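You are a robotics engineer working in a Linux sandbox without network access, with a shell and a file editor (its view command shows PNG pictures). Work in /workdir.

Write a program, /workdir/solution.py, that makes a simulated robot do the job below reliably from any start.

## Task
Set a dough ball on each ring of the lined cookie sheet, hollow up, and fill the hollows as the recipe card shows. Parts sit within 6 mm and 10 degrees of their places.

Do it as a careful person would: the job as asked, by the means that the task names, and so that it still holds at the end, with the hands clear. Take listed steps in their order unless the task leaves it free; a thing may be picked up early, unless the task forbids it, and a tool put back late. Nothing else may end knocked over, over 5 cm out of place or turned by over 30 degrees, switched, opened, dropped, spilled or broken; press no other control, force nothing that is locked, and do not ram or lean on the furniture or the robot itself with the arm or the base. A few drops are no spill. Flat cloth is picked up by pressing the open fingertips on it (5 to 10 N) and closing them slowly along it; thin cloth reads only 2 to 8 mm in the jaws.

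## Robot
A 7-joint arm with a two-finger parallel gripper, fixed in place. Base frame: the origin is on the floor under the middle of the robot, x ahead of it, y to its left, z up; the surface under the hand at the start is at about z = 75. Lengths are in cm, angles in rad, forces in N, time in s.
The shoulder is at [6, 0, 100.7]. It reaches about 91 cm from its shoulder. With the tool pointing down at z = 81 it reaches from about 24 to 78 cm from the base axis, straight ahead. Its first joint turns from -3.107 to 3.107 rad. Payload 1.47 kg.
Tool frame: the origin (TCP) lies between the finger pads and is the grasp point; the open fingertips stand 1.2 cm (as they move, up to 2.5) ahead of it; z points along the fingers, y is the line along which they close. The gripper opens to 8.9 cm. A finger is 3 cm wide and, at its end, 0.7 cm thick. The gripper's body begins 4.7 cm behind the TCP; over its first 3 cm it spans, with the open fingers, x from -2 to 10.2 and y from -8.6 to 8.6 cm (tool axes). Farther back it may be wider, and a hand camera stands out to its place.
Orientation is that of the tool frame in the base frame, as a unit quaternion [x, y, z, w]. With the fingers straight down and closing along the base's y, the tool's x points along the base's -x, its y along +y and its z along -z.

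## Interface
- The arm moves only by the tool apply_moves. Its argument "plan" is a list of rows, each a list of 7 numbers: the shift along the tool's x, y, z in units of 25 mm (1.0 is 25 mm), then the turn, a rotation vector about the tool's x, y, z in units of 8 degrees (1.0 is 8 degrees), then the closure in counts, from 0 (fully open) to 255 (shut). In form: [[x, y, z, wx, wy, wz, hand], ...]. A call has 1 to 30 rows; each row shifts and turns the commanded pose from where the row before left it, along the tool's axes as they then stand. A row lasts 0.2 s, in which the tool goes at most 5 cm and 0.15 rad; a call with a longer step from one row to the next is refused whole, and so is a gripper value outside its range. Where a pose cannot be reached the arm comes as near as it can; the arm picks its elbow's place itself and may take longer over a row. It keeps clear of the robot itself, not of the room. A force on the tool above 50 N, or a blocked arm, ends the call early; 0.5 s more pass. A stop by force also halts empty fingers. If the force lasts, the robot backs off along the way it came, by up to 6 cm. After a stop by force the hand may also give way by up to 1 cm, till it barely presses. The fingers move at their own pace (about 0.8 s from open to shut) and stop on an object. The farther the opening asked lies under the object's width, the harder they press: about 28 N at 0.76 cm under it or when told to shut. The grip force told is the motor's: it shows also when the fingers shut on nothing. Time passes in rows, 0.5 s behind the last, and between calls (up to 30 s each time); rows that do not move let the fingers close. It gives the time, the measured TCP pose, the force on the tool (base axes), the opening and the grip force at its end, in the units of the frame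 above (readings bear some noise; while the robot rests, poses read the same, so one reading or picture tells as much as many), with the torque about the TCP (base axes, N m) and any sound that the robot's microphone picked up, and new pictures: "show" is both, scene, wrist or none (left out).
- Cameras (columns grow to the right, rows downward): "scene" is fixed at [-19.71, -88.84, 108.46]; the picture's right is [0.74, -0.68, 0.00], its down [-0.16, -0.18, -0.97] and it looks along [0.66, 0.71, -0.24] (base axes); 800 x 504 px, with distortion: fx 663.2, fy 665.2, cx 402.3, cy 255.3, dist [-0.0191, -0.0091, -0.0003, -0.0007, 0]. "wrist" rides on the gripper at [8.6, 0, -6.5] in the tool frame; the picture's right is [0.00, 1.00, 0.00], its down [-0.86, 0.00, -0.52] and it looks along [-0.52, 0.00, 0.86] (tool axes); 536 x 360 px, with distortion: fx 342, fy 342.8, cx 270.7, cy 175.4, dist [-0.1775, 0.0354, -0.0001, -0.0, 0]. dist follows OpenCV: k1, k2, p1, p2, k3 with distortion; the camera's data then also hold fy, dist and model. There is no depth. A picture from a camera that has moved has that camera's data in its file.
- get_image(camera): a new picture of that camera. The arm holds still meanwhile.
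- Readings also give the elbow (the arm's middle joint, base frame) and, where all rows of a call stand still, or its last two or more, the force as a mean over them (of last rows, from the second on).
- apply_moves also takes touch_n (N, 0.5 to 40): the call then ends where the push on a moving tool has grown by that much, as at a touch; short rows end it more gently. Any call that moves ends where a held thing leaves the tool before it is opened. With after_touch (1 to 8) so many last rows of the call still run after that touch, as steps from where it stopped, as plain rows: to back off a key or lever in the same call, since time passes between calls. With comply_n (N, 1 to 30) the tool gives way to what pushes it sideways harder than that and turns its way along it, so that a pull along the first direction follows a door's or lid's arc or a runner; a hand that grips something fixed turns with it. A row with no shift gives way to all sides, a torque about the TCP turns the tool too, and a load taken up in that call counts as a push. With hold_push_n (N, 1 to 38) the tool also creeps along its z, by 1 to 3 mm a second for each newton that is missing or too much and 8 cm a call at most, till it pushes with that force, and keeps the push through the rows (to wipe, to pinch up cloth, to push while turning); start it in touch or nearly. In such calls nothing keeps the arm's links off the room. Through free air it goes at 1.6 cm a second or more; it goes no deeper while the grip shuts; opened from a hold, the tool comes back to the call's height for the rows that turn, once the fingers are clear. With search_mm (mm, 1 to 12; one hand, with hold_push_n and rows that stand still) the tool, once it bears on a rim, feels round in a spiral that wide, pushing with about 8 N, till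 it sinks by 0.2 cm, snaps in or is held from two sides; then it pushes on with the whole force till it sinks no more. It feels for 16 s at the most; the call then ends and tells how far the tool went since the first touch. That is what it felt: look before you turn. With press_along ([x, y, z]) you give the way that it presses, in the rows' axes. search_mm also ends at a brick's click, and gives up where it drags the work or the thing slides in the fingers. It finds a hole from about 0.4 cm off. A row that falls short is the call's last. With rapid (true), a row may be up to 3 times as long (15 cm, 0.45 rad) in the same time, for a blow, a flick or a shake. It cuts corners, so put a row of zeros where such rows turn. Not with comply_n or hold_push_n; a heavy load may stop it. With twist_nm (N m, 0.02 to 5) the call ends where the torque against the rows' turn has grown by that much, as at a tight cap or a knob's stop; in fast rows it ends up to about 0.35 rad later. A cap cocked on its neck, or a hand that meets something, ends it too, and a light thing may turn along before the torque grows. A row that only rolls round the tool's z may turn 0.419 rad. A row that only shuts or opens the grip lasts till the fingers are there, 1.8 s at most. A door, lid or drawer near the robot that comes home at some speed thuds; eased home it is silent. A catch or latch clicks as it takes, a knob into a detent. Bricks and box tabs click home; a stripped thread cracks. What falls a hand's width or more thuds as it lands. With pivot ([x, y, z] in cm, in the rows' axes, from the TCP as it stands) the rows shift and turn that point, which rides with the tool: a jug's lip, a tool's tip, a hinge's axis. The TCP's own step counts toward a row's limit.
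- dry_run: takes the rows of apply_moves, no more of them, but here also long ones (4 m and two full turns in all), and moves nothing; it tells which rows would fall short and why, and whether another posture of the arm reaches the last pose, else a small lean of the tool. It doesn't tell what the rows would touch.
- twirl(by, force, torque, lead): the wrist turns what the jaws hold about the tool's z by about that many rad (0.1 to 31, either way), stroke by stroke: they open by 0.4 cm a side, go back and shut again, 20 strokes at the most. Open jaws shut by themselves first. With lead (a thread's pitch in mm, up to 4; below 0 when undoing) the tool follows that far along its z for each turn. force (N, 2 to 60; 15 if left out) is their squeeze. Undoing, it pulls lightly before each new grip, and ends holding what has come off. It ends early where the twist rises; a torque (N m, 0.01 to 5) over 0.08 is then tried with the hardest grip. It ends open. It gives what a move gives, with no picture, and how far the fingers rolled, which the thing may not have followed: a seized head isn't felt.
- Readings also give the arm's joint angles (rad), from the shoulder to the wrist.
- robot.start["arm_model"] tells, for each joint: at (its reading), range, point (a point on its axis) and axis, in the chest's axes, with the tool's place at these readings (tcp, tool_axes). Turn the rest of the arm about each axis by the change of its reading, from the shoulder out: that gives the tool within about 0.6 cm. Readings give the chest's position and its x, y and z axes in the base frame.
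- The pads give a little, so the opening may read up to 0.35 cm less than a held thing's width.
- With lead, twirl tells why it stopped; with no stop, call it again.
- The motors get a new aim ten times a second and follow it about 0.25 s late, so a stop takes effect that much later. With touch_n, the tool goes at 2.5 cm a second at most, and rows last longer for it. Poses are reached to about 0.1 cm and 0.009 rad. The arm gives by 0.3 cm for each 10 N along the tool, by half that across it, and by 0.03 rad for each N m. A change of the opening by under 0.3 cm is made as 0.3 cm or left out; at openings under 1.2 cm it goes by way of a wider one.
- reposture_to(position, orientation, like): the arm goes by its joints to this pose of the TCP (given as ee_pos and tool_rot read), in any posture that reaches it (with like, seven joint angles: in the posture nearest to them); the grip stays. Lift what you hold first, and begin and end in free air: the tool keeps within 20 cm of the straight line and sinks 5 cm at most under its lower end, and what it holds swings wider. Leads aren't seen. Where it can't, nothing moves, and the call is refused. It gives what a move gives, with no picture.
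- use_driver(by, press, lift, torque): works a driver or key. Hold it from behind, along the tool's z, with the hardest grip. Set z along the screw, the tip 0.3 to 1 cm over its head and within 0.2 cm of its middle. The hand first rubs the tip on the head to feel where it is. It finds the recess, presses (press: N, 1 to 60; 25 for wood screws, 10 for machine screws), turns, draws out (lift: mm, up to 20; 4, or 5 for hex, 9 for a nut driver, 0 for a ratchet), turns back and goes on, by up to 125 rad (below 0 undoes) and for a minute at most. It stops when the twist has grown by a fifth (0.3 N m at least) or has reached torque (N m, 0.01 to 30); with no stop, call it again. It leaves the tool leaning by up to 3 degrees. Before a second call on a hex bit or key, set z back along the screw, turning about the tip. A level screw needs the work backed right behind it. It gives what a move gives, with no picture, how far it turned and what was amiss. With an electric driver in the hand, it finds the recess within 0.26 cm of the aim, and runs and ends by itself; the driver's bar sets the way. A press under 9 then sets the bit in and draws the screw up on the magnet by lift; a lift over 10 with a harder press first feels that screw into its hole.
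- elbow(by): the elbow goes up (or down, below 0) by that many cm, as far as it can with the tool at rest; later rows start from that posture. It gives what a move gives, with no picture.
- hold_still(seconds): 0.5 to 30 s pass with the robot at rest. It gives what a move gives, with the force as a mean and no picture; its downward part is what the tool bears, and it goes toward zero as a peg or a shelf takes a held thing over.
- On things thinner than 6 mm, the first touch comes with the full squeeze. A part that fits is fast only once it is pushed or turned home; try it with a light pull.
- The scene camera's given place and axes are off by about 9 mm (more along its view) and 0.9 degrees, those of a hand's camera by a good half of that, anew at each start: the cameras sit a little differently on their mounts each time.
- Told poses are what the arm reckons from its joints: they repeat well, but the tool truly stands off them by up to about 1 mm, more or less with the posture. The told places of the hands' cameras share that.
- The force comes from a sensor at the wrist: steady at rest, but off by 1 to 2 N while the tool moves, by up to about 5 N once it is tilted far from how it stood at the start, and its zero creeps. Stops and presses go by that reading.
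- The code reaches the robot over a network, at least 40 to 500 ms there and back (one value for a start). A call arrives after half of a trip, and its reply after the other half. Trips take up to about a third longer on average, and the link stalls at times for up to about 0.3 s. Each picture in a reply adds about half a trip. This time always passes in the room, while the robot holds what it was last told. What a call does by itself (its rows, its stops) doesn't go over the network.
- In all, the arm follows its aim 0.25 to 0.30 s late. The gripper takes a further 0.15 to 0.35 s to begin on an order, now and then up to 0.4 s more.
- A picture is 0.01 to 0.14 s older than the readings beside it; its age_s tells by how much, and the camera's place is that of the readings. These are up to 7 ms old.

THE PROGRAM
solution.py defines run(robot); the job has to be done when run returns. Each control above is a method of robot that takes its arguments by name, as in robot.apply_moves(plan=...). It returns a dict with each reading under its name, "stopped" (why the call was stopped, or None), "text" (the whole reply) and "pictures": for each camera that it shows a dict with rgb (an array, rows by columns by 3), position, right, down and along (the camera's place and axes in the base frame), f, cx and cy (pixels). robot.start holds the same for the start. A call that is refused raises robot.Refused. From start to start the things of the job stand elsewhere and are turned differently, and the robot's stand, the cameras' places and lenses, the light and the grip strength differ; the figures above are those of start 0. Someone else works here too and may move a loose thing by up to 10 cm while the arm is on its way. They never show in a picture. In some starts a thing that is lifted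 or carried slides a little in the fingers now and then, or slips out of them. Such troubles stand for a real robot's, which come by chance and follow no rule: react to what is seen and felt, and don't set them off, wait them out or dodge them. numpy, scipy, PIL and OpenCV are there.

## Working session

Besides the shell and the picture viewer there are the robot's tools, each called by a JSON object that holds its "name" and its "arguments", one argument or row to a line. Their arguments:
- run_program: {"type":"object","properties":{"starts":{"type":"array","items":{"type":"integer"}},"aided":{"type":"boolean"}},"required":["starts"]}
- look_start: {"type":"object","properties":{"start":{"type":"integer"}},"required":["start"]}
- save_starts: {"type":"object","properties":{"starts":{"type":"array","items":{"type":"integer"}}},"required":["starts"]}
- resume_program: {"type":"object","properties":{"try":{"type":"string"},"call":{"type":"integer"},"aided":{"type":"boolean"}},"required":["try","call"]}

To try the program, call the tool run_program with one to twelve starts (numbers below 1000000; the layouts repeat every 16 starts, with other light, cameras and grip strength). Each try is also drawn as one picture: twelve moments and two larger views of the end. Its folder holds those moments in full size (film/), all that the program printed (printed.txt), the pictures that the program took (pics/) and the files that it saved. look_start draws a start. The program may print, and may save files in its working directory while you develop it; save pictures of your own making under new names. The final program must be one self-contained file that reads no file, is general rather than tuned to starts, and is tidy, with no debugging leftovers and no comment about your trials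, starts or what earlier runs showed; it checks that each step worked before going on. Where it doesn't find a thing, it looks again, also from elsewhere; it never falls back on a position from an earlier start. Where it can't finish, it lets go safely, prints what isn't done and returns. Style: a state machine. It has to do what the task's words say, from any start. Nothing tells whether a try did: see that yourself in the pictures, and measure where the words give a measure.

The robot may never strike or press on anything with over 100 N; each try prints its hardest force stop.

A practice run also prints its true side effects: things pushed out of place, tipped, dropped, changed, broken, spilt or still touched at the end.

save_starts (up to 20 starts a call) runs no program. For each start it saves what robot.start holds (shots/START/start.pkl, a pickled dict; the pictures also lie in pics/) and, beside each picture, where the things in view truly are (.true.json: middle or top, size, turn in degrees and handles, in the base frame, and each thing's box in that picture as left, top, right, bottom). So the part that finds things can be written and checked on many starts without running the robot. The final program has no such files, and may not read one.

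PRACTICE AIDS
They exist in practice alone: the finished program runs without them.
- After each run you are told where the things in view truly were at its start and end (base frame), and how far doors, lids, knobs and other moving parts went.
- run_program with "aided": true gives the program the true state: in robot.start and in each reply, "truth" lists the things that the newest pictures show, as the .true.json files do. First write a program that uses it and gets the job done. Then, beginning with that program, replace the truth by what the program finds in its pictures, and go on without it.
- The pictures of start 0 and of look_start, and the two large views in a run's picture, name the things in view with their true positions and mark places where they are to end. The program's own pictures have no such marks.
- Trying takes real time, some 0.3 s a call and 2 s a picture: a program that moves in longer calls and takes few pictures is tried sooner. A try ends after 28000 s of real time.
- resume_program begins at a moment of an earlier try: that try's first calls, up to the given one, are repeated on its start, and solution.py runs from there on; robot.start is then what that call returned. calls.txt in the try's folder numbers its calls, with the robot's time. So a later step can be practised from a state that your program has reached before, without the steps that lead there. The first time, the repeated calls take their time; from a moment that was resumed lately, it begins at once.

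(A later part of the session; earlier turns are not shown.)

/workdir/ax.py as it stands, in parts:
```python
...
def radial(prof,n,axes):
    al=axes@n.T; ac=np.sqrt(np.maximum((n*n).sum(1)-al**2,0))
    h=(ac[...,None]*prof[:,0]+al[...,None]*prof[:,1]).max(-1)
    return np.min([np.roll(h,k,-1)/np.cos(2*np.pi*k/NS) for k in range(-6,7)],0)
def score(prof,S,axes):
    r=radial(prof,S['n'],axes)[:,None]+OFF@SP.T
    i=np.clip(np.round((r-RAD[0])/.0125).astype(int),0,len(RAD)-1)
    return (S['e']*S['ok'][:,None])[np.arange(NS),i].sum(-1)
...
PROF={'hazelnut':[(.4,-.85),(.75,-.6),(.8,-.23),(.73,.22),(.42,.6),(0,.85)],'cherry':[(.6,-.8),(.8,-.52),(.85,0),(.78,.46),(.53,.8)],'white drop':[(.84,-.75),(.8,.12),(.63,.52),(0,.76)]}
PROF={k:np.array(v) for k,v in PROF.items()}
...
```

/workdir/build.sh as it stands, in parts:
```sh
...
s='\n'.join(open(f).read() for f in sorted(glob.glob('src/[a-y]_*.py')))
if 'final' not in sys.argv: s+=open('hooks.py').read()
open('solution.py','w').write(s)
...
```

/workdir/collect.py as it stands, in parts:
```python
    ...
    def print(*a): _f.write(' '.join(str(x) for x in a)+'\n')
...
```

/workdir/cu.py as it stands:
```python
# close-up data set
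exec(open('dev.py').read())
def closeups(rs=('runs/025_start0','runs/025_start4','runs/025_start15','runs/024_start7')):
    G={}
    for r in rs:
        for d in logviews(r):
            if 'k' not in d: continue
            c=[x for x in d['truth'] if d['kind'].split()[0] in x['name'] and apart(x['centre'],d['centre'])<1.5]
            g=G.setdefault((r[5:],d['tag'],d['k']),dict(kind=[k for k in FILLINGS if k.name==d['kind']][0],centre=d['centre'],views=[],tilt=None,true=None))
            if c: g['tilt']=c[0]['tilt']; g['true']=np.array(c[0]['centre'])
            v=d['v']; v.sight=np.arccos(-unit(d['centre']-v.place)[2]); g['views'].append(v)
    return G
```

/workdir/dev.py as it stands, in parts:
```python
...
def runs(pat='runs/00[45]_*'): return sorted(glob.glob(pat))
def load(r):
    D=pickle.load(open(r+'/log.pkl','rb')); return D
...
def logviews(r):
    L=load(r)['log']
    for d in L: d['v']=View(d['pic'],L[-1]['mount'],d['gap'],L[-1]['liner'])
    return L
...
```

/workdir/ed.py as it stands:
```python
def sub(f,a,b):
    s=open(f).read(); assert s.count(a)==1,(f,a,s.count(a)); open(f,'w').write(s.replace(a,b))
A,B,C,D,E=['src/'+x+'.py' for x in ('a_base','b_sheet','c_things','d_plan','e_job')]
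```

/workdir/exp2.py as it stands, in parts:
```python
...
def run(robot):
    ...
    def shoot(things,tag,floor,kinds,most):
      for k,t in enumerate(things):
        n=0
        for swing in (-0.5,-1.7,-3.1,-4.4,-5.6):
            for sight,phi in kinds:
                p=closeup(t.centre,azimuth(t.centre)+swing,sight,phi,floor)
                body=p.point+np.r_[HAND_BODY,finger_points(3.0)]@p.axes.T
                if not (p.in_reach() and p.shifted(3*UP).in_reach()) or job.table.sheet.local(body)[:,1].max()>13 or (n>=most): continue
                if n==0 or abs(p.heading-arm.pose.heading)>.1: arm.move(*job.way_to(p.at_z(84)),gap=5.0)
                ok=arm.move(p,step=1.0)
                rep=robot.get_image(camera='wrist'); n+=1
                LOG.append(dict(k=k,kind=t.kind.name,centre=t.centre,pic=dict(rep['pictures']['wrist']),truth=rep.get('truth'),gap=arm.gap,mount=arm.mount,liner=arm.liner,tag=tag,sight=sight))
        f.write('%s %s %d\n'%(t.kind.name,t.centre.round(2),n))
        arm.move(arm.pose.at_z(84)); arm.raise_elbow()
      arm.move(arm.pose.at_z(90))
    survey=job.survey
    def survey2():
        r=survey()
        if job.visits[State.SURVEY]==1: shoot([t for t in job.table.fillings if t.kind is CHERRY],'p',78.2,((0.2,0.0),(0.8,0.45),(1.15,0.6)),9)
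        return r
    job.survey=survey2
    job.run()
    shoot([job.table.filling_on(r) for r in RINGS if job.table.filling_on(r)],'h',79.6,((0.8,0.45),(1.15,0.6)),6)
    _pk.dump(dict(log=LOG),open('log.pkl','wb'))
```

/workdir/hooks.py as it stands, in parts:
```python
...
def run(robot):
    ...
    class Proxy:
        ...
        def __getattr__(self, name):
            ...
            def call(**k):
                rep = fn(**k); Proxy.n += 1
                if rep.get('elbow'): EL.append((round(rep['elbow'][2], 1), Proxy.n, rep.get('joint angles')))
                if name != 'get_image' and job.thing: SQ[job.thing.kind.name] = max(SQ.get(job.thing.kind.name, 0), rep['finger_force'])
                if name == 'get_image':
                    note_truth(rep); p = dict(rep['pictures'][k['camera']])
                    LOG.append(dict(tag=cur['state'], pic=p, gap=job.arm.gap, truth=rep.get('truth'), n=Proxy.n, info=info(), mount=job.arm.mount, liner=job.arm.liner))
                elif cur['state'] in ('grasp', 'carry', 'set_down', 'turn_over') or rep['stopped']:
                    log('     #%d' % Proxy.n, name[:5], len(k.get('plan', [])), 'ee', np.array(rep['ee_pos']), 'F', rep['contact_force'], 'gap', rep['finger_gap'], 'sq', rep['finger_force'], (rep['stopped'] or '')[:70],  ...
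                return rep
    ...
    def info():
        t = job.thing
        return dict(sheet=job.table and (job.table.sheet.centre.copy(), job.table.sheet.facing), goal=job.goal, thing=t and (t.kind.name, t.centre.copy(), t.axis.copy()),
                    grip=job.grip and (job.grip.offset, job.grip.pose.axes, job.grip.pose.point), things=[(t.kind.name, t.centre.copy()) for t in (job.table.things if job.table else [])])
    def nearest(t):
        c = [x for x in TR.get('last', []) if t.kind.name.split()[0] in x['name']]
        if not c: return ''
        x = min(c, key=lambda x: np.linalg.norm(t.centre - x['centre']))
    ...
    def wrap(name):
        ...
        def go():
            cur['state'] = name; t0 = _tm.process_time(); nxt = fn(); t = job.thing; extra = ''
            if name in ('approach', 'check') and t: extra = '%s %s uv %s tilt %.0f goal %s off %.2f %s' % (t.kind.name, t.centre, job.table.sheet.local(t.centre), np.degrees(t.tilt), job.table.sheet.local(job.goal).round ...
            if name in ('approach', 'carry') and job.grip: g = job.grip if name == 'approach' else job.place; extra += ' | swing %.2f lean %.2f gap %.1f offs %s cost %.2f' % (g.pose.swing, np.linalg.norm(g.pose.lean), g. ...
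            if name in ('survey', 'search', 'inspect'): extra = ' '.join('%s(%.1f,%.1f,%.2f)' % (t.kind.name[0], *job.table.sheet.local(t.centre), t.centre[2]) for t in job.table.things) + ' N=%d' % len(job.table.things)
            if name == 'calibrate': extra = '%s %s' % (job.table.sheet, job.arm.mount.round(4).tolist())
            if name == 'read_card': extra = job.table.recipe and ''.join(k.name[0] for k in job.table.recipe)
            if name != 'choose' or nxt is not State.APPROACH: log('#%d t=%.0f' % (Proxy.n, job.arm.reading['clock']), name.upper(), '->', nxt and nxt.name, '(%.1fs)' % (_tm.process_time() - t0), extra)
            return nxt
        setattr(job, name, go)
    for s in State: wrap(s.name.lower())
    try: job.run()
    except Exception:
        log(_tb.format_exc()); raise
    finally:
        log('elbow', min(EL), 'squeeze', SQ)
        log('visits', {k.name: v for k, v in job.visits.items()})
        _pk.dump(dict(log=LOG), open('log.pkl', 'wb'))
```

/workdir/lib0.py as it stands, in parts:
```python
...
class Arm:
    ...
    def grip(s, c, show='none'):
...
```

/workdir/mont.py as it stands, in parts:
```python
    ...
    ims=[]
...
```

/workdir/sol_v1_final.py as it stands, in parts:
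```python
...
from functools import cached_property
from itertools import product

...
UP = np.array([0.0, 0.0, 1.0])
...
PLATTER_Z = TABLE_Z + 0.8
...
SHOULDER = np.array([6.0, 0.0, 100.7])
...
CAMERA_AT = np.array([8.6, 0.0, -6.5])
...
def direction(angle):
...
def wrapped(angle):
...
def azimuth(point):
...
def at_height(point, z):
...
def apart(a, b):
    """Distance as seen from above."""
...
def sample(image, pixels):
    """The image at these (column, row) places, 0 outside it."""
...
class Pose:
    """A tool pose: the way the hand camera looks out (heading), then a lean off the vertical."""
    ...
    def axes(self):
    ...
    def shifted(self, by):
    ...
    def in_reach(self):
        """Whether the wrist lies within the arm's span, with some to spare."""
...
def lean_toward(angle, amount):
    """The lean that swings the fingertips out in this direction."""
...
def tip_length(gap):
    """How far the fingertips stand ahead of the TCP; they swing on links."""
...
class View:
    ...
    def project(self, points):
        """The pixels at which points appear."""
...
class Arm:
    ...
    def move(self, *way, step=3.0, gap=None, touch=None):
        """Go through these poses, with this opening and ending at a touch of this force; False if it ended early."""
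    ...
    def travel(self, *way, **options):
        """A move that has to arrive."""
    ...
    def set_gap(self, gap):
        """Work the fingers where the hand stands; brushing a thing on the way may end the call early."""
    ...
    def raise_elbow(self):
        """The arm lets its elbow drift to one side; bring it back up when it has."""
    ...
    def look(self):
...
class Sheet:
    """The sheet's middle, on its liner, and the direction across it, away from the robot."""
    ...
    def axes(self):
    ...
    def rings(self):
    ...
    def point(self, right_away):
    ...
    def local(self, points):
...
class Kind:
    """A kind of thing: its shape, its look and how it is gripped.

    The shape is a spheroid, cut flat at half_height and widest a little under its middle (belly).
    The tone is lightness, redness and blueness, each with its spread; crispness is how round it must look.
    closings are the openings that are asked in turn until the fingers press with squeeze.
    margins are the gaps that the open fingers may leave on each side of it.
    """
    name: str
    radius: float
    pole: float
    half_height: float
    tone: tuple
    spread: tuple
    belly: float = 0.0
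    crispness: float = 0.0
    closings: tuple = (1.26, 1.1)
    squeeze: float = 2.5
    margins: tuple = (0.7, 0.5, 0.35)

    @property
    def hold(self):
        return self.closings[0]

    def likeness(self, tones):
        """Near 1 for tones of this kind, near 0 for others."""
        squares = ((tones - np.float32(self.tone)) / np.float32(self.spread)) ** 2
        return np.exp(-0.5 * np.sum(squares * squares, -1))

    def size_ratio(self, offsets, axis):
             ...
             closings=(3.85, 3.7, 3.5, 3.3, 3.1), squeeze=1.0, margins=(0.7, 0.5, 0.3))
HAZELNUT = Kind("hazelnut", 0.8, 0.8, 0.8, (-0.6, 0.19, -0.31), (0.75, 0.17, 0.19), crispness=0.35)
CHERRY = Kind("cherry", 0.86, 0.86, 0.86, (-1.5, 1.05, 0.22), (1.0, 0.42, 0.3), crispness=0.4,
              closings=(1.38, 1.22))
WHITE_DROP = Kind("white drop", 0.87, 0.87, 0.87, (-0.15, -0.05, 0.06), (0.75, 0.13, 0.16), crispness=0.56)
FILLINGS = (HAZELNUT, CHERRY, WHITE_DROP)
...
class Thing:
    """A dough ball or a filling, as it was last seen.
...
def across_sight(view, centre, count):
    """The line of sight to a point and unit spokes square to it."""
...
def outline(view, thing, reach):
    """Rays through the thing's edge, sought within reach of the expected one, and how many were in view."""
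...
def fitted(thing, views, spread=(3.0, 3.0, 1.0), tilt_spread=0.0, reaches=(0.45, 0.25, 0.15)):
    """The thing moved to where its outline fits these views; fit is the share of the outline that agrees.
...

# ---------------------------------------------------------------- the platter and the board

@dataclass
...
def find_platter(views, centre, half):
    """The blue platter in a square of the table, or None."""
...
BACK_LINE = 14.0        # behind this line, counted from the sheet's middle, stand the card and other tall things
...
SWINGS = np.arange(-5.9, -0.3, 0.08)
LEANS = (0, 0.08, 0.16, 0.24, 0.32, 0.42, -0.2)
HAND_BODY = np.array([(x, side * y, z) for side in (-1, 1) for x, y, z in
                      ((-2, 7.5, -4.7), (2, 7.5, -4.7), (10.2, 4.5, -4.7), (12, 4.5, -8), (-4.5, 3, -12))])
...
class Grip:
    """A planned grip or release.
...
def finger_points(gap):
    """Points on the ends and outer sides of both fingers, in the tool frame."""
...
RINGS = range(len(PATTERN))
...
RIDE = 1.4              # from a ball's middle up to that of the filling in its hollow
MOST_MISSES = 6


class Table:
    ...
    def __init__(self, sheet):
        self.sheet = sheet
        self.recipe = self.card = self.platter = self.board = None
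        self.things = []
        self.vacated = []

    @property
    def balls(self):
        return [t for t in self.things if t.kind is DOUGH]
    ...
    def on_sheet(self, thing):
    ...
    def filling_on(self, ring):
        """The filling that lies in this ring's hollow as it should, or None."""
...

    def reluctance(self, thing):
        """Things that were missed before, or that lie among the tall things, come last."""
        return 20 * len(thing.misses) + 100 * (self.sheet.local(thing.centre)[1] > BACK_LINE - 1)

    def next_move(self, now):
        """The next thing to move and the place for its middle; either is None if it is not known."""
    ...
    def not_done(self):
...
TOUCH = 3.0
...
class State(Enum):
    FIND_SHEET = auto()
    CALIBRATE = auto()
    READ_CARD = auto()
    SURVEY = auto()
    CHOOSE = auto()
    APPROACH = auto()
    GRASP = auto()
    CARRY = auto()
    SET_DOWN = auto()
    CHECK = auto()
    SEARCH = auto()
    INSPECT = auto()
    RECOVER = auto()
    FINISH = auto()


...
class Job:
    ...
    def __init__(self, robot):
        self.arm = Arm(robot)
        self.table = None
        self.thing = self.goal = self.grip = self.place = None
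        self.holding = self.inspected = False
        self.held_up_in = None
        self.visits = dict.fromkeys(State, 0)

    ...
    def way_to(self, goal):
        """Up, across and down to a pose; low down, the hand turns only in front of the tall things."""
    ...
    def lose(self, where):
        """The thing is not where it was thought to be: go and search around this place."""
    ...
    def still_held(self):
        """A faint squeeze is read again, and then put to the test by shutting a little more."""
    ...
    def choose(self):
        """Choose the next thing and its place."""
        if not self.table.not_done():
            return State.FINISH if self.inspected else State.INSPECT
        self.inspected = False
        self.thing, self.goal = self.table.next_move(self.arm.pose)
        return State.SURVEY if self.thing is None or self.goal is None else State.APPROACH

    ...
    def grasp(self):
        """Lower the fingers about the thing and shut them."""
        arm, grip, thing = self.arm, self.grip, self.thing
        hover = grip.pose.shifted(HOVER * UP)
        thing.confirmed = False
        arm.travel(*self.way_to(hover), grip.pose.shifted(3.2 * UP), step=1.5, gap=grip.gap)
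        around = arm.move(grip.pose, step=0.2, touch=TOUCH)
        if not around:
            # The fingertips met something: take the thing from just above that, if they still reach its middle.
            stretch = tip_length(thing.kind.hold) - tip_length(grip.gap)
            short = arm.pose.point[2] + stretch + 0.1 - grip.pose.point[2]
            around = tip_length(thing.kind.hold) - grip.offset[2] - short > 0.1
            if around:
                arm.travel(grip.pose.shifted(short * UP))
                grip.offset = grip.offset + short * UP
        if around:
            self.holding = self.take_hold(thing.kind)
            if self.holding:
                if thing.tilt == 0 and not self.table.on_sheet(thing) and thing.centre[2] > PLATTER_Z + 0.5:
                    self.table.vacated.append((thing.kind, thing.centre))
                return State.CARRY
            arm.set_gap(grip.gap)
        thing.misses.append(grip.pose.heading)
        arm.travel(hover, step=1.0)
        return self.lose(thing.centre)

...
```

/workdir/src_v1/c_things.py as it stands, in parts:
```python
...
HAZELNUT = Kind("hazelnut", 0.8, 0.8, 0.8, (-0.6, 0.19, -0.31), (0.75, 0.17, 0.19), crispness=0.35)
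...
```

View /workdir/v.png

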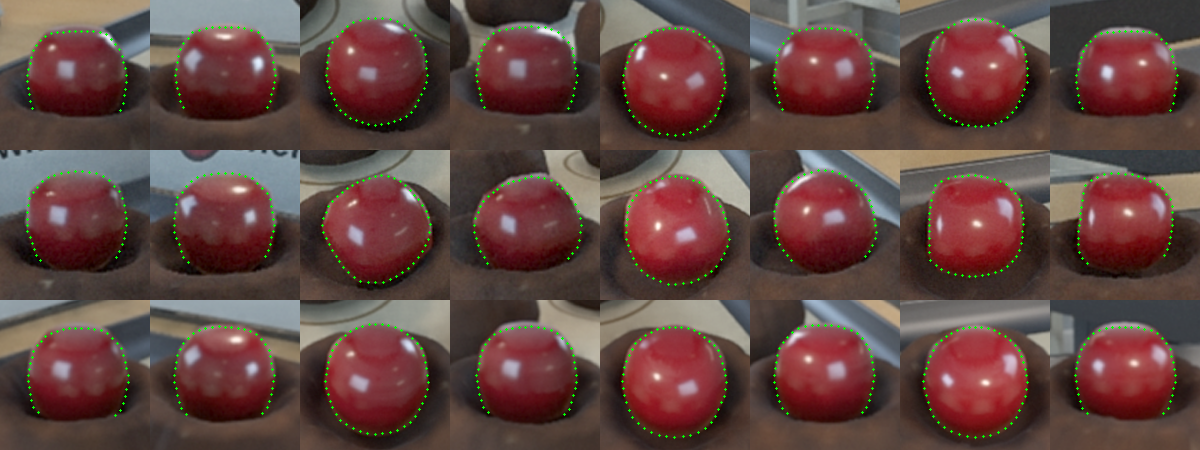

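```bash
cd /workdir && cat > t.py <<'E'
exec(open('dev.py').read())
import json
for s in range(16):
    T={}
    for f in glob.glob('shots/%d/**/*.true.json'%s,recursive=True)+glob.glob('shots/start%d/**/*.true.json'%s,recursive=True):
        J=json.load(open(f)); J=J if isinstance(J,list) else J.get('things',J.get('truth'))
        for t in J: T[t['name']]=t
    p=[t for n,t in T.items() if 'platter' in n]; sh=[t for n,t in T.items() if 'sheet' in n]
    if p and sh:
        c=np.array(p[0]['centre']); S=np.array(sh[0]['centre']); f=np.radians(sh[0]['turn']+90); f=azimuth(S)+wrapped(2*(f-azimuth(S)))/2
        print(s,c,p[0]['size'],'r %.0f'%apart(c,SHOULDER),'uv',Sheet(S,f).local(c),'out-facing %.2f'%(azimuth(c)-f))
    else: print(s,list(T))
E
python t.py; python -c "
import pickle;d=pickle.load(open('/workdir/shots/0/start.pkl','rb'));print([j['range'] for j in d['arm_model']['joints']] if 'joints' in d['arm_model'] else d['arm_model'])"
```

```text
0 ['lined cookie sheet', 'thumbprint dough ball', 'hazelnut', 'candied cherry', 'white chocolate drop']
1 ['lined cookie sheet', 'thumbprint dough ball', 'hazelnut', 'candied cherry', 'white chocolate drop']
2 ['lined cookie sheet', 'thumbprint dough ball', 'hazelnut', 'candied cherry', 'white chocolate drop']
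3 ['lined cookie sheet', 'thumbprint dough ball', 'hazelnut', 'candied cherry', 'white chocolate drop']
4 ['lined cookie sheet', 'thumbprint dough ball', 'hazelnut', 'candied cherry', 'white chocolate drop']
5 ['lined cookie sheet', 'thumbprint dough ball', 'hazelnut', 'candied cherry', 'white chocolate drop']
6 ['lined cookie sheet', 'thumbprint dough ball', 'hazelnut', 'candied cherry', 'white chocolate drop']
7 ['lined cookie sheet', 'thumbprint dough ball', 'hazelnut', 'candied cherry', 'white chocolate drop']
8 ['lined cookie sheet', 'thumbprint dough ball', 'hazelnut', 'candied cherry', 'white chocolate drop']
9 ['lined cookie sheet', 'thumbprint dough ball', 'hazelnut', 'candied cherry', 'white chocolate drop']
10 ['lined cookie sheet', 'thumbprint dough ball', 'hazelnut', 'candied cherry', 'white chocolate drop']
11 ['lined cookie sheet', 'thumbprint dough ball', 'hazelnut', 'candied cherry', 'white chocolate drop']
12 ['lined cookie sheet', 'thumbprint dough ball', 'hazelnut', 'candied cherry', 'white chocolate drop']
13 ['lined cookie sheet', 'thumbprint dough ball', 'hazelnut', 'candied cherry', 'white chocolate drop']
14 ['lined cookie sheet', 'thumbprint dough ball', 'hazelnut', 'candied cherry', 'white chocolate drop']
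15 ['lined cookie sheet', 'thumbprint dough ball', 'hazelnut', 'candied cherry', 'white chocolate drop']
{'at': [-0.98349, -0.01833, -0.02182, 1.88932, -0.00035, 1.272, 2.14065], 'range': [[-3.05433, 3.05433], [-2.02458, 2.05949], [-3.05433, 3.05433], [-0.05236, 3.15905], [-3.05433, 3.05433], [-1.65806, 3.10669], [-3.05433, 3.05433]], 'point': [[6.0, 0.0, 0.0], [6.0, 0.0, 0.0], [5.7, 0.45, 29.3], [8.51, -3.98, 29.39], [27.27, -33.54, 26.67], [27.27, -33.54, 26.67], [31.34, -39.95, 16.96]], 'axis': [[0.0, 0.0, 1.0], [0.8325, 0.5541, 0.0], [-0.0102, 0.0153, 0.9998], [0.8443, 0.5358, 0.0004], [0.512, -0.8065, -0.2956], [0.8443, 0.5359, 0.0001], [-0.0006, 0.0011, -1.0]], 'slides': [False, False, False, False, False, False, False], 'tcp': [31.33, -39.93, 1.98], 'tool_axes': [[-1.0, 0.0043, 0.0006], [0.0043, 1.0, 0.0011], [-0.0006, 0.0011, -1.0]]}
```

```bash
cd /workdir && cat > t.py <<'E'
exec(open('dev.py').read())
seen=set()
for r in runs('runs/02[12]_*'):
    s=int(r.split('start')[1])%16
    if s in seen: continue
    L=logviews(r); V=[d for d in L if d['tag']=='survey']
    if len(V)<15: continue
    seen.add(s); S=Sheet(*V[0]['info']['sheet']); p=find_platter([d['v'] for d in V[10:15]],S.point((32,-3)),26)
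    print(s,p.centre.round(0),'half',p.half.round(1),'r %.0f'%apart(p.centre,SHOULDER),'uv',S.local(p.centre).round(0),'facing-out %.2f'%(S.facing-azimuth(p.centre)),'shoulder uv',S.local(SHOULDER).round(0))
E
python t.py; ls runs/025_start0/film | head -20
```

```text
12 [70.  3. 76.] half [10.  8.] r 64 uv [28. -4.] facing-out 0.74 shoulder uv [-15. -51.]
2 [67. -4. 76.] half [10.1  8.1] r 61 uv [31. -4.] facing-out 0.84 shoulder uv [-15. -44.]
5 [66.  3. 76.] half [10.1  8. ] r 60 uv [30. -5.] facing-out 0.73 shoulder uv [-10. -49.]
6 [ 38. -54.  76.] half [10.1  8. ] r 63 uv [29. -6.] facing-out 1.04 shoulder uv [-25. -38.]
8 [73.  3. 76.] half [10.  8.] r 67 uv [30. -5.] facing-out 0.74 shoulder uv [-15. -54.]
9 [ 39. -40.  76.] half [10.  8.] r 52 uv [30. -4.] facing-out 0.87 shoulder uv [ -9. -38.]
0 [ 40. -49.  76.] half [10.1  8. ] r 60 uv [29. -0.] facing-out 0.93 shoulder uv [-19. -36.]
3 [66. -4. 76.] half [10.1  8. ] r 60 uv [30. -4.] facing-out 0.85 shoulder uv [-15. -44.]
4 [66.  3. 76.] half [10.   8.1] r 60 uv [29. -6.] facing-out 0.76 shoulder uv [-12. -50.]
7 [ 39. -55.  76.] half [10.  8.] r 64 uv [29.  0.] facing-out 0.96 shoulder uv [-23. -36.]
10 [70. -0. 76.] half [10.1  8. ] r 64 uv [29. -2.] facing-out 0.74 shoulder uv [-14. -49.]
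11 [65. -5. 76.] half [10.1  8. ] r 60 uv [31. -6.] facing-out 0.88 shoulder uv [-15. -44.]
13 [70. -0. 76.] half [10.1  8. ] r 64 uv [30. -4.] facing-out 0.79 shoulder uv [-15. -49.]
14 [ 39. -45.  76.] half [10.  8.] r 55 uv [30. -4.] facing-out 0.93 shoulder uv [-14. -37.]
15 [66.  3. 76.] half [10.1  8. ] r 60 uv [31. -2.] facing-out 0.74 shoulder uv [ -9. -46.]
00_0s.png
01_42s.png
02_93s.png
03_126s.png
04_182s.png
05_266s.png
06_368s.png
07_515s.png
08_712s.png
09_838s.png
10_986s.png
11_1112s.png
```

View /workdir/start0/pics/000_scene.png

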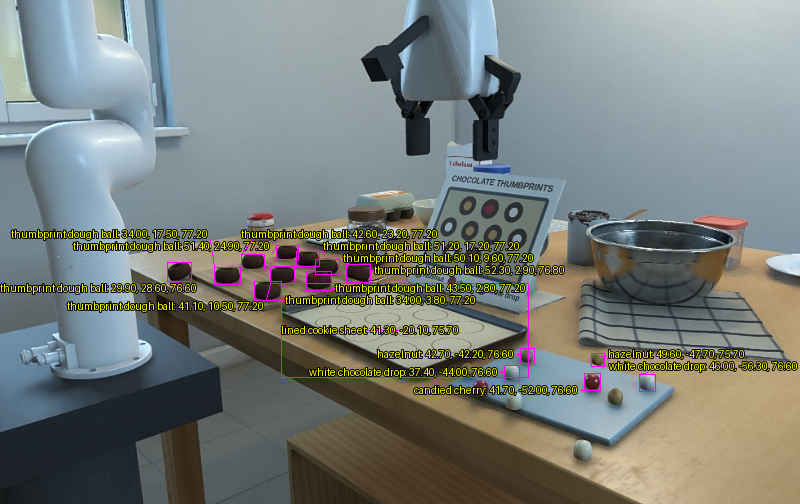

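```bash
cd /workdir && python - <<'E'
from ed import *
sub(C,'''    margins are the gaps that the open fingers may leave on each side of it.
''','''    margins are the gaps that the open fingers may leave on each side of it.
    A filling's profile is its true shape, as (radius, height) from its flat base up.
''')
sub(C,'''    margins: tuple = (0.7, 0.5, 0.35)

''','''    margins: tuple = (0.7, 0.5, 0.35)
    profile: tuple = ()

''')
sub(C,'''(0.75, 0.17, 0.19), crispness=0.35)''','''(0.75, 0.17, 0.19), crispness=0.35,
                profile=((0.4, -0.85), (0.75, -0.6), (0.8, -0.23), (0.73, 0.22), (0.42, 0.6), (0.0, 0.85)))''')
sub(C,'''              closings=(1.38, 1.22))''','''              closings=(1.38, 1.22), profile=((0.58, -0.72), (0.78, -0.48), (0.87, 0.0), (0.78, 0.48), (0.58, 0.72)))''')
sub(C,'''(0.75, 0.13, 0.16), crispness=0.56)''','''(0.75, 0.13, 0.16), crispness=0.56,
                  profile=((0.84, -0.75), (0.8, 0.12), (0.63, 0.52), (0.0, 0.76)))''')
sub(C,'''# ---------------------------------------------------------------- the platter and the board
''','''# ---------------------------------------------------------------- which way up a filling lies

AXES = np.concatenate([UP * np.cos(tilt) + np.sin(tilt) * direction(np.arange(0, 6.25, 0.11 / (np.sin(tilt) + 0.01)))
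                       for tilt in np.linspace(0, np.pi, 31)])
NUDGES = np.array([at for at in product(np.arange(-6, 7) * 0.025, repeat=2) if np.hypot(*at) < 0.16])


def silhouettes(kind, normals):
    """For each of AXES, how far out a filling's outline lies on the spokes along which it has these normals."""
    radii, heights = np.transpose(kind.profile)
    along = (AXES @ normals.T)[..., None]
    across = np.sqrt(np.maximum(np.sum(normals ** 2, 1)[:, None] - along ** 2, 0))
    tangents = np.max(across * radii + along * heights, -1)
    return np.min([np.roll(tangents, k, 1) / np.cos(2 * np.pi * k / len(normals)) for k in range(-6, 7)], 0)


def axis_scores(view, thing):
    """For each of AXES, how well the edges in a close view follow the filling's outline."""
    step, count = 0.0125, 48
    sight, spokes = across_sight(view, thing.centre, count)
    pixels = view.project(thing.centre + spokes[:, None] * np.arange(0, 1.4, step)[:, None])
    colours = sample(view.rgb / view.liner, pixels)
    change = ndimage.gaussian_filter1d(colours, 2.0, axis=1, order=1)
    slope = np.maximum(change @ (-1, 0.5, 0.5), 0) if thing.kind is CHERRY else np.linalg.norm(change, axis=-1)
    slope /= ndimage.gaussian_filter1d(colours.mean(-1), 10, axis=1) + 0.1
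    edges = slope / (slope + 0.012) * (slope / (ndimage.maximum_filter1d(slope, 13, axis=1) + 1e-9)) ** 2
    edges *= sample(view.free, pixels).min(1, keepdims=True) > 0.99
    outlines = silhouettes(thing.kind, spokes - thing.kind.radius / np.linalg.norm(thing.centre - view.place) * sight)
    shifts = NUDGES @ direction(np.arange(count) * 2 * np.pi / count)[:, :2].T
    return np.max([edges[np.arange(count), np.round((outlines + shift) / step).astype(int)].mean(1)
                   for shift in shifts], 0)


def filling_axis(views, thing):
    """The direction from a filling's base to its top; upright unless the views clearly tell otherwise."""
    scores = np.mean([axis_scores(view, thing) for view in views], 0)
    return AXES[scores.argmax()] if scores.max() > scores[0] + 0.02 else UP


# ---------------------------------------------------------------- the platter and the board
''')
s=open(D).read()
s+='''

def close_up(centre, heading, sight, lean):
    """The pose whose camera sees a filling this far off the vertical, from as near as the hand can come over it."""
    pose = Pose(centre, heading, lean_toward(heading, lean))
    height = 1.4 - np.min((np.r_[finger_points(PEEK_GAP), HAND_BODY] - CAMERA_AT) @ pose.axes[2])
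    return pose.shifted(height * (UP - np.tan(sight) * direction(heading)) - pose.axes @ CAMERA_AT)


def plan_close_ups(centre, sheet):
    """Three close views of a filling, from sides as different as the reach and the tall things allow."""
    poses = []
    for swing in SWINGS[::4]:
        for sight, lean in CLOSE_UPS:
            pose = close_up(centre, azimuth(centre) + swing, sight, lean)
            hand = pose.point + np.r_[finger_points(PEEK_GAP), HAND_BODY] @ pose.axes.T
            if pose.in_reach() and pose.shifted(3 * UP).in_reach() and sheet.local(hand)[:, 1].max() < BACK_LINE - 1:
                poses.append(pose)
                break
    return max(combinations(poses, 3), default=poses,
               key=lambda trio: min(abs(wrapped(a.heading - b.heading)) for a, b in combinations(trio, 2)))


def plan_righting(thing, away):
    """The grip from above and the leaning release that turn a filling's top upward, the hand leaning back from away.

    The fingers take it by the corner that comes to be lowest, with its top toward the hand's camera.
    """
    out, gap = azimuth(thing.centre), 2 * (thing.kind.radius + 0.6)
    offset = np.array([-1.0, 0.0, tip_length(thing.kind.hold) - 0.4])
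    swing = wrapped(np.arctan2(thing.axis[1], thing.axis[0]) - out) - np.pi
    take = Pose(thing.centre, out + np.clip(swing, SWINGS[0], SWINGS[-1]))
    lean = min(np.arccos(thing.axis[2]), MOST_LEAN)
    leave = Pose(thing.centre + 0.1 * UP, out + wrapped(away - out) - np.pi, lean_toward(away, lean))
    return [Grip(pose.shifted(-pose.axes @ offset), gap, offset, 0.5, 0.0) for pose in (take, leave)]
'''
s=s.replace("HAND_BODY = ","MOST_LEAN = 1.25\nPEEK_GAP = 5.0\nCLOSE_UPS = ((0.8, 0.45), (0.85, 0.6))      # the line of sight off the vertical, and the hand's lean\nHAND_BODY = ",1)
open(D,'w').write(s)
sub(A,"from itertools import product","from itertools import combinations, product")
sub(E,"MOST_MISSES = 6\n","MOST_MISSES = 6\nMOST_TURNS = 6\n")
sub(E,'''        self.vacated = []
''','''        self.vacated = []
        self.upright = set()
        self.turns = [0] * len(RINGS)
''')
sub(E,'''    def reluctance(self''','''    def turning_spot(self):
        """A free place on the platter's near side, where the hand can lean back over the table's edge, or None."""
        if self.platter is None:
            return None
        spot = at_height(self.platter.centre - 3 * self.sheet.axes[1], PLATTER_Z + 0.8)
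        return spot if all(apart(spot, t.centre) > 12 for t in self.things) else None

    def reluctance(self''')
sub(E,"    CHECK = auto()\n","    CHECK = auto()\n    EXAMINE = auto()\n    TILT = auto()\n")
sub(E,'''        self.thing = self.goal = self.grip = self.place = None
''','''        self.thing = self.goal = self.grip = self.place = self.ring = None
''')
sub(E,"self.holding = self.inspected = False","self.holding = self.inspected = self.righting = False")
sub(E,'''        if not self.table.not_done():
            return State.FINISH if self.inspected else State.INSPECT
        self.inspected = False
''','''        table, self.ring, self.righting = self.table, None, False
        if not table.not_done():
            self.ring = next((ring for ring in RINGS if ring not in table.upright), None)
            if self.ring is not None:
                self.thing = table.filling_on(self.ring)
                return State.EXAMINE
            return State.FINISH if self.inspected else State.INSPECT
        self.inspected = False
        table.upright = {ring for ring in table.upright if table.filling_on(ring)}
''')
sub(E,"        self.thing, self.goal = self.table.next_move(self.arm.pose)","        self.thing, self.goal = table.next_move(self.arm.pose)")
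sub(E,'''                return State.CARRY
            arm.set_gap(grip.gap)''','''                return State.TILT if self.righting else State.CARRY
            arm.set_gap(grip.gap)''')
sub(E,'''        arm.raise_elbow()
        return State.CHOOSE
''','''        arm.raise_elbow()
        return State.CHOOSE if self.ring is None else State.EXAMINE

    def examine(self):
        """See from close by whether a filling stands upright; if not, it goes to the platter and is turned there."""
        arm, table, thing, ring, views = self.arm, self.table, self.thing, self.ring, []
        for pose in plan_close_ups(thing.centre, table.sheet):
            arm.travel(*self.way_to(pose.shifted(3 * UP)), gap=PEEK_GAP)
            arm.travel(pose, step=1.0)
            views.append(arm.look())
        arm.travel(arm.pose.shifted(3 * UP))
        arm.raise_elbow()
        seen = fitted(thing, views, (1.0, 1.0, 0.1), reaches=(0.35, 0.25))
        if seen.fit < 0.3:
            return self.lose(thing.centre)
        thing.centre, thing.axis = at_height(seen.centre, thing.centre[2]), filling_axis(views, seen)
        in_hollow = table.on_sheet(thing)
        self.goal = table.turning_spot() if in_hollow else thing.centre
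        if thing.axis[2] > np.cos(0.15) or table.turns[ring] >= MOST_TURNS or self.goal is None:
            if in_hollow:
                table.upright.add(ring)
            return State.CHOOSE
        table.turns[ring] += 1
        self.righting, self.inspected = not in_hollow, False
        if in_hollow:
            return State.APPROACH
        self.grip, self.place = plan_righting(thing, table.sheet.facing)
        return State.GRASP

    def tilt(self):
        """Lean the hand back with the filling, set it down like that and let it settle on its base."""
        arm, place = self.arm, self.place
        above = place.pose.shifted(4.0 * UP)
        arm.travel(arm.pose.shifted(4.0 * UP), step=0.6)
        arm.travel(Pose(arm.pose.point, above.heading), above)
        held = self.still_held()
        if held:
            arm.travel(place.pose.shifted(1.0 * UP), step=0.5)
            arm.move(place.pose, step=0.1, touch=TOUCH)
        arm.set_gap(place.gap)
        self.holding, self.thing.axis = False, UP
        arm.travel(above, step=0.7)
        arm.travel(Pose(above.point + 2.0 * UP, above.heading))
        return State.CHECK if held else self.lose(self.thing.centre)
''')
s=open('hooks.py').read()
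s=s.replace("'turn_over'","'tilt'")
s=s.replace("            if name == 'calibrate':","            if name == 'examine': extra = 'ring %s %s tilt %.0f az %.0f %s q %s' % (job.ring, t.kind.name, np.degrees(np.arccos(t.axis[2])), np.degrees(np.arctan2(t.axis[1], t.axis[0])), nearest(t), cur.get('sc'))\n            if name == 'calibrate':")
s=s.replace("'sq', rep['finger_force'],","'sq', rep['finger_force'], rep['joint angles'] if cur['state'] == 'tilt' else '',")
s=s.replace("    for s in State: wrap","""    def fa(views, thing):
        sc = np.mean([axis_scores(view, thing) for view in views], 0); i = sc.argmax()
        cur['sc'] = 'fit %.2f best %.3f t%.0f up %.3f alt %.3f' % (thing.fit, sc[i], np.degrees(np.arccos(AXES[i, 2])), sc[i] - sc[0], sc[i] - sc[AXES @ AXES[i] < .8].max())
        return _fa(views, thing)
    _fa = filling_axis; globals()['filling_axis'] = fa
    for s in State: wrap""")
s=s.replace("return dict(sheet=","return dict(ring=job.ring, visit=job.visits[State.EXAMINE], sheet=")
open('hooks.py','w').write(s)
E
cat > t.py <<'E'
exec(open('cu.py').read())
print(len(AXES),AXES[0],AXES[-1])
for key,g in closeups().items():
    V=[v for v in g['views'] if .6<v.sight<1][:3]
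    if not V: continue
    t0=time.time(); t=fitted(Thing(g['kind'],g['centre']),V,(1,1,.1),reaches=(.35,.25))
    sc=np.mean([axis_scores(v,t) for v in V],0); i=sc.argmax()
    print(key[0][-3:],key[1],key[2],g['kind'].name[0],g['tilt'],len(V),'fit %.2f best %.3f t%.0f up %.3f alt %.3f'%(t.fit,sc[i],np.degrees(np.arccos(AXES[i,2])),sc[i]-sc[0],sc[i]-sc[AXES@AXES[i]<.8].max()),t.centre-g['centre'],'%.1fs'%(time.time()-t0))
S=Sheet(np.array([41.3,-20.1,75.4]),0.0)
for S in (S,Sheet(np.array([59.,-10,75.4]),0.0),Sheet(np.array([45.,25,75.4]),0.8)):
  for p in list(S.rings[[0,2,3,8]])+[S.point((30,-7))]:
    print([(round(x.swing,1),round(np.linalg.norm(x.lean),2)) for x in plan_close_ups(at_height(p,78),S)])
E
python t.py | sed 's/np.float64//g'
```

```text
1116 [0. 0. 1.] [ 0.  0. -1.]
rt0 p 0 c None 3 fit 0.91 best 0.523 t132 up 0.074 alt 0.006 [ 0.025 -0.028 -0.09 ] 0.2s
rt0 p 1 c 0 3 fit 0.92 best 0.617 t66 up 0.103 alt 0.000 [ 0.019 -0.054 -0.017] 0.2s
rt0 h 3 w 0 3 fit 0.88 best 0.745 t0 up 0.000 alt 0.150 [ 0.117  0.233 -0.054] 0.2s
rt0 h 4 h None 3 fit 0.97 best 0.665 t6 up 0.000 alt 0.084 [ 0.108  0.239 -0.065] 0.2s
rt0 h 5 h None 3 fit 0.97 best 0.666 t0 up 0.000 alt 0.088 [0.125 0.097 0.063] 0.2s
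rt0 h 6 w None 3 fit 0.92 best 0.687 t0 up 0.000 alt 0.094 [0.109 0.099 0.055] 0.2s
rt0 h 7 w None 3 fit 0.97 best 0.678 t0 up 0.000 alt 0.088 [ 0.124  0.215 -0.027] 0.2s
rt0 h 8 c None 3 fit 0.68 best 0.779 t0 up 0.000 alt 0.000 [ 0.115  0.131 -0.001] 0.2s
rt0 h 9 h 0 3 fit 0.97 best 0.684 t0 up 0.000 alt 0.107 [ 0.109  0.161 -0.03 ] 0.2s
rt4 p 0 c None 3 fit 0.71 best 0.266 t174 up 0.004 alt 0.003 [-0.056  0.087  0.078] 0.2s
rt4 p 1 c 180 3 fit 0.91 best 0.568 t6 up 0.013 alt 0.002 [0.074 0.007 0.034] 0.2s
rt4 h 3 w 0 3 fit 0.86 best 0.629 t0 up 0.000 alt 0.073 [ 0.01   0.042 -0.046] 0.2s
rt4 h 4 h 0 3 fit 0.92 best 0.601 t0 up 0.000 alt 0.010 [ 0.009  0.001 -0.064] 0.2s
rt4 h 5 h 0 3 fit 0.94 best 0.601 t0 up 0.000 alt 0.035 [ 0.026 -0.017 -0.079] 0.2s
rt4 h 6 w None 3 fit 0.88 best 0.666 t6 up 0.030 alt 0.085 [ 0.05  -0.036 -0.06 ] 0.2s
rt4 h 7 w 92 3 fit 0.79 best 0.560 t90 up 0.156 alt 0.027 [-0.028  0.     0.015] 0.3s
rt4 h 8 c None 3 fit 0.80 best 0.760 t78 up 0.203 alt 0.002 [0.027 0.017 0.022] 0.4s
rt4 h 9 h None 3 fit 0.95 best 0.586 t0 up 0.000 alt 0.035 [ 0.045 -0.043 -0.067] 0.2s
t15 p 1 c None 3 fit 0.93 best 0.645 t30 up 0.106 alt 0.001 [ 0.023  0.028 -0.031] 0.2s
t15 h 3 w 92 3 fit 0.82 best 0.692 t96 up 0.251 alt 0.147 [-0.032  0.049 -0.013] 0.2s
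t15 h 4 h None 3 fit 0.98 best 0.635 t6 up 0.001 alt 0.054 [-0.017  0.051 -0.052] 0.2s
t15 h 5 h 0 3 fit 0.98 best 0.625 t6 up 0.005 alt 0.012 [-0.025  0.021 -0.043] 0.2s
t15 h 6 w 180 3 fit 0.90 best 0.523 t18 up 0.063 alt 0.025 [-0.036  0.016  0.202] 0.2s
t15 h 7 w None 3 fit 0.93 best 0.656 t6 up 0.019 alt 0.040 [-0.051  0.047 -0.041] 0.2s
t15 h 8 c None 3 fit 0.71 best 0.780 t6 up 0.006 alt 0.001 [-0.02   0.016  0.039] 0.2s
t15 h 9 h 0 3 fit 0.98 best 0.613 t30 up 0.005 alt 0.020 [-0.024 -0.009 -0.039] 0.2s
rt7 c 0 h None 3 fit 0.99 best 0.710 t6 up 0.000 alt 0.097 [-0.034 -0.003 -0.103] 0.2s
rt7 c 1 h None 3 fit 1.00 best 0.715 t0 up 0.000 alt 0.116 [-0.024 -0.001 -0.078] 0.2s
rt7 c 2 w None 3 fit 0.75 best 0.547 t0 up 0.000 alt 0.038 [-0.106  0.027 -0.088] 0.2s
rt7 c 3 h None 3 fit 0.69 best 0.205 t96 up 0.012 alt 0.002 [ 0.109  0.014 -0.013] 0.2s
rt7 c 4 c 79 3 fit 0.93 best 0.711 t78 up 0.163 alt 0.002 [-0.025  0.03   0.003] 0.2s
rt7 c 5 w None 3 fit 0.74 best 0.597 t0 up 0.000 alt 0.101 [-0.065  0.025 -0.055] 0.3s
rt7 c 6 c None 1 fit 1.00 best 0.621 t84 up 0.153 alt 0.006 [-0.264 -0.046  0.076] 0.1s
rt7 c 8 w 0 3 fit 0.88 best 0.578 t6 up 0.002 alt 0.119 [ 0.022 -0.013 -0.042] 0.2s
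[]
[]
[((-5.9), (0.45)), ((-4.1), (0.45)), ((-2.0), (0.45))]
[((-5.9), (0.45)), ((-4.1), (0.45)), ((-1.9), (0.45))]
[((-5.9), (0.45)), ((-4.0), (0.45)), ((-1.7), (0.45))]
[]
[]
[((-5.9), (0.45)), ((-4.0), (0.45)), ((-2.0), (0.45))]
[((-5.9), (0.45)), ((-4.0), (0.45)), ((-2.0), (0.45))]
[((-5.9), (0.45)), ((-4.0), (0.45)), ((-1.7), (0.45))]
[]
[]
[((-5.9), (0.45)), ((-3.7), (0.45)), ((-1.6), (0.45))]
[((-5.9), (0.45)), ((-4.1), (0.45)), ((-2.0), (0.45))]
[((-5.9), (0.45)), ((-4.0), (0.45)), ((-2.0), (0.45))]
```

```bash
cd /workdir && python - <<'E'
from ed import *
sub(C,'''    step, count = 0.0125, 48
''','''    step, count = 0.0125, 48
    thing = fitted(thing, [view], (1.0, 1.0, 0.02), reaches=(0.35, 0.25))
''')
sub(D,"((0.8, 0.45), (0.85, 0.6))   ","((0.8, 0.45), (0.85, 0.3))   ")
sub(D,"sheet.local(hand)[:, 1].max() < BACK_LINE - 1:","sheet.local(hand)[:, 1].max() < BACK_LINE:")
E
python t.py | sed 's/np.float64//g'
```

```text
1116 [0. 0. 1.] [ 0.  0. -1.]
rt0 p 0 c None 3 fit 0.91 best 0.520 t48 up 0.057 alt 0.000 [ 0.025 -0.028 -0.09 ] 0.3s
rt0 p 1 c 0 3 fit 0.92 best 0.630 t108 up 0.097 alt 0.007 [ 0.019 -0.054 -0.017] 0.3s
rt0 h 3 w 0 3 fit 0.88 best 0.745 t0 up 0.000 alt 0.161 [ 0.117  0.233 -0.054] 0.2s
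rt0 h 4 h None 3 fit 0.97 best 0.695 t0 up 0.000 alt 0.099 [ 0.108  0.239 -0.065] 0.3s
rt0 h 5 h None 3 fit 0.97 best 0.669 t0 up 0.000 alt 0.105 [0.125 0.097 0.063] 0.2s
rt0 h 6 w None 3 fit 0.92 best 0.683 t6 up 0.011 alt 0.094 [0.109 0.099 0.055] 0.3s
rt0 h 7 w None 3 fit 0.97 best 0.657 t0 up 0.000 alt 0.061 [ 0.124  0.215 -0.027] 0.5s
rt0 h 8 c None 3 fit 0.68 best 0.734 t0 up 0.000 alt 0.000 [ 0.115  0.131 -0.001] 0.3s
rt0 h 9 h 0 3 fit 0.97 best 0.701 t0 up 0.000 alt 0.136 [ 0.109  0.161 -0.03 ] 0.2s
rt4 p 0 c None 3 fit 0.71 best 0.279 t12 up 0.001 alt 0.000 [-0.056  0.087  0.078] 0.3s
rt4 p 1 c 180 3 fit 0.91 best 0.571 t6 up 0.015 alt 0.002 [0.074 0.007 0.034] 0.2s
rt4 h 3 w 0 3 fit 0.86 best 0.626 t0 up 0.000 alt 0.062 [ 0.01   0.042 -0.046] 0.2s
rt4 h 4 h 0 3 fit 0.92 best 0.620 t0 up 0.000 alt 0.033 [ 0.009  0.001 -0.064] 0.2s
rt4 h 5 h 0 3 fit 0.94 best 0.636 t0 up 0.000 alt 0.057 [ 0.026 -0.017 -0.079] 0.2s
rt4 h 6 w None 3 fit 0.88 best 0.659 t6 up 0.004 alt 0.083 [ 0.05  -0.036 -0.06 ] 0.2s
rt4 h 7 w 92 3 fit 0.79 best 0.594 t90 up 0.165 alt 0.066 [-0.028  0.     0.015] 0.3s
rt4 h 8 c None 3 fit 0.80 best 0.744 t78 up 0.171 alt 0.000 [0.027 0.017 0.022] 0.3s
rt4 h 9 h None 3 fit 0.95 best 0.601 t0 up 0.000 alt 0.042 [ 0.045 -0.043 -0.067] 0.3s
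t15 p 1 c None 3 fit 0.93 best 0.645 t150 up 0.068 alt 0.003 [ 0.023  0.028 -0.031] 0.2s
t15 h 3 w 92 3 fit 0.82 best 0.701 t96 up 0.260 alt 0.140 [-0.032  0.049 -0.013] 0.3s
t15 h 4 h None 3 fit 0.98 best 0.655 t0 up 0.000 alt 0.070 [-0.017  0.051 -0.052] 0.3s
t15 h 5 h 0 3 fit 0.98 best 0.652 t0 up 0.000 alt 0.029 [-0.025  0.021 -0.043] 0.3s
t15 h 6 w 180 3 fit 0.90 best 0.527 t12 up 0.064 alt 0.010 [-0.036  0.016  0.202] 0.3s
t15 h 7 w None 3 fit 0.93 best 0.668 t6 up 0.048 alt 0.064 [-0.051  0.047 -0.041] 0.2s
t15 h 8 c None 3 fit 0.71 best 0.785 t6 up 0.001 alt 0.001 [-0.02   0.016  0.039] 0.2s
t15 h 9 h 0 3 fit 0.98 best 0.634 t6 up 0.002 alt 0.012 [-0.024 -0.009 -0.039] 0.2s
rt7 c 0 h None 3 fit 0.99 best 0.718 t0 up 0.000 alt 0.113 [-0.034 -0.003 -0.103] 0.2s
rt7 c 1 h None 3 fit 1.00 best 0.724 t0 up 0.000 alt 0.120 [-0.024 -0.001 -0.078] 0.2s
rt7 c 2 w None 3 fit 0.75 best 0.570 t6 up 0.017 alt 0.064 [-0.106  0.027 -0.088] 0.2s
rt7 c 3 h None 3 fit 0.69 best 0.210 t96 up 0.018 alt 0.000 [ 0.109  0.014 -0.013] 0.3s
rt7 c 4 c 79 3 fit 0.93 best 0.719 t102 up 0.174 alt 0.006 [-0.025  0.03   0.003] 0.2s
rt7 c 5 w None 3 fit 0.74 best 0.591 t6 up 0.010 alt 0.089 [-0.065  0.025 -0.055] 0.2s
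rt7 c 6 c None 1 fit 1.00 best 0.625 t90 up 0.151 alt 0.003 [-0.264 -0.046  0.076] 0.1s
rt7 c 8 w 0 3 fit 0.88 best 0.571 t6 up 0.004 alt 0.115 [ 0.022 -0.013 -0.042] 0.3s
[((-5.9), (0.45)), ((-4.4), (0.45)), ((-1.3), (0.45))]
[((-5.6), (0.45)), ((-4.0), (0.45)), ((-1.0), (0.45))]
[((-5.9), (0.45)), ((-4.1), (0.45)), ((-2.0), (0.45))]
[((-5.9), (0.45)), ((-4.1), (0.45)), ((-1.9), (0.45))]
[((-5.9), (0.45)), ((-4.0), (0.45)), ((-1.7), (0.45))]
[((-5.9), (0.45)), ((-4.7), (0.45)), ((-1.7), (0.45))]
[((-5.9), (0.45)), ((-4.4), (0.45)), ((-1.4), (0.45))]
[((-5.9), (0.45)), ((-4.0), (0.45)), ((-2.0), (0.45))]
[((-5.9), (0.45)), ((-4.0), (0.45)), ((-2.0), (0.45))]
[((-5.9), (0.45)), ((-4.0), (0.45)), ((-1.7), (0.45))]
[((-5.9), (0.45)), ((-4.7), (0.45)), ((-1.7), (0.45))]
[((-5.9), (0.45)), ((-4.4), (0.45)), ((-1.3), (0.45))]
[((-5.9), (0.45)), ((-3.7), (0.45)), ((-1.6), (0.45))]
[((-5.9), (0.45)), ((-4.1), (0.45)), ((-2.0), (0.45))]
[((-5.9), (0.45)), ((-4.0), (0.45)), ((-2.0), (0.45))]
```

```bash
cd /workdir && cat > t2.py <<'E'
exec(open('ax.py').read())
G=closeups(('runs/025_start4',)); g=G[('025_start4','h',4)]
for v in g['views']:
    S=edges(v,g['kind'],g['centre'],True); p=PROF['hazelnut']
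    print(round(v.sight,2),score(p,S,UP[None]).max()/48, axis_scores(v,Thing(g['kind'],g['centre']))[0], np.abs(radial(p,S['n'],UP[None])[0]-silhouettes(HAZELNUT,S['n'])[0]).max(), S['ok'].sum())
E
python t2.py; grep -n "\bcount\b\|step" src/c_things.py | sed -n 1,5p
```

```text
0.84 0.77791977 0.77791923 0.0 48
1.16 0.60967 0.6785417 0.0 36
0.84 0.7122051 0.7089739 0.0 48
1.17 0.5923533 0.65223616 0.0 36
0.84 0.8134465 0.8135648 0.0 48
0.83 0.760014 0.75679016 0.0 48
83:    steps = np.linspace(-1, 1, 41 if kind is DOUGH else 1)[:, None] * (kind.radius - kind.half_height) * 1.3
84:    return kind.size_ratio(offsets[:, None] + steps * rays[:, None], axis).min(1)
87:def across_sight(view, centre, count):
91:    angles = np.linspace(0, 2 * np.pi, count, endpoint=False)[:, None]
101:    count = int(np.ceil(2 * reach / pixel)) + 5
```

```bash
cd /workdir && cat > t2.py <<'E'
exec(open('cu.py').read())
G=closeups(('runs/025_start4',)); g=G[('025_start4','h',4)]
V=[v for v in g['views'] if .6<v.sight<1][:3]
for dz in (-.2,-.1,-.05,0,.05,.1,.2):
    print(dz,[round(float(axis_scores(v,Thing(g['kind'],g['centre']+dz*UP))[0]),2) for v in V], [round(float(np.linalg.norm(fitted(Thing(g['kind'],g['centre']+dz*UP),[v],(1,1,.02),reaches=(.35,.25)).centre-v.place)),2) for v in V])
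print(g['centre'],g['true'])
E
python t2.py
```

```text
-0.2 [0.46, 0.5, 0.42] [8.31, 8.36, 8.27]
-0.1 [0.47, 0.52, 0.55] [8.16, 8.2, 8.1]
-0.05 [0.63, 0.63, 0.71] [8.09, 8.13, 8.01]
0 [0.78, 0.71, 0.81] [8.02, 8.05, 7.93]
0.05 [0.85, 0.77, 0.83] [7.94, 7.99, 7.85]
0.1 [0.82, 0.75, 0.71] [7.87, 7.92, 7.77]
0.2 [0.6, 0.52, 0.51] [7.72, 7.79, 7.62]
[46.602 30.744 77.997] [46.6 30.7 78. ]
```

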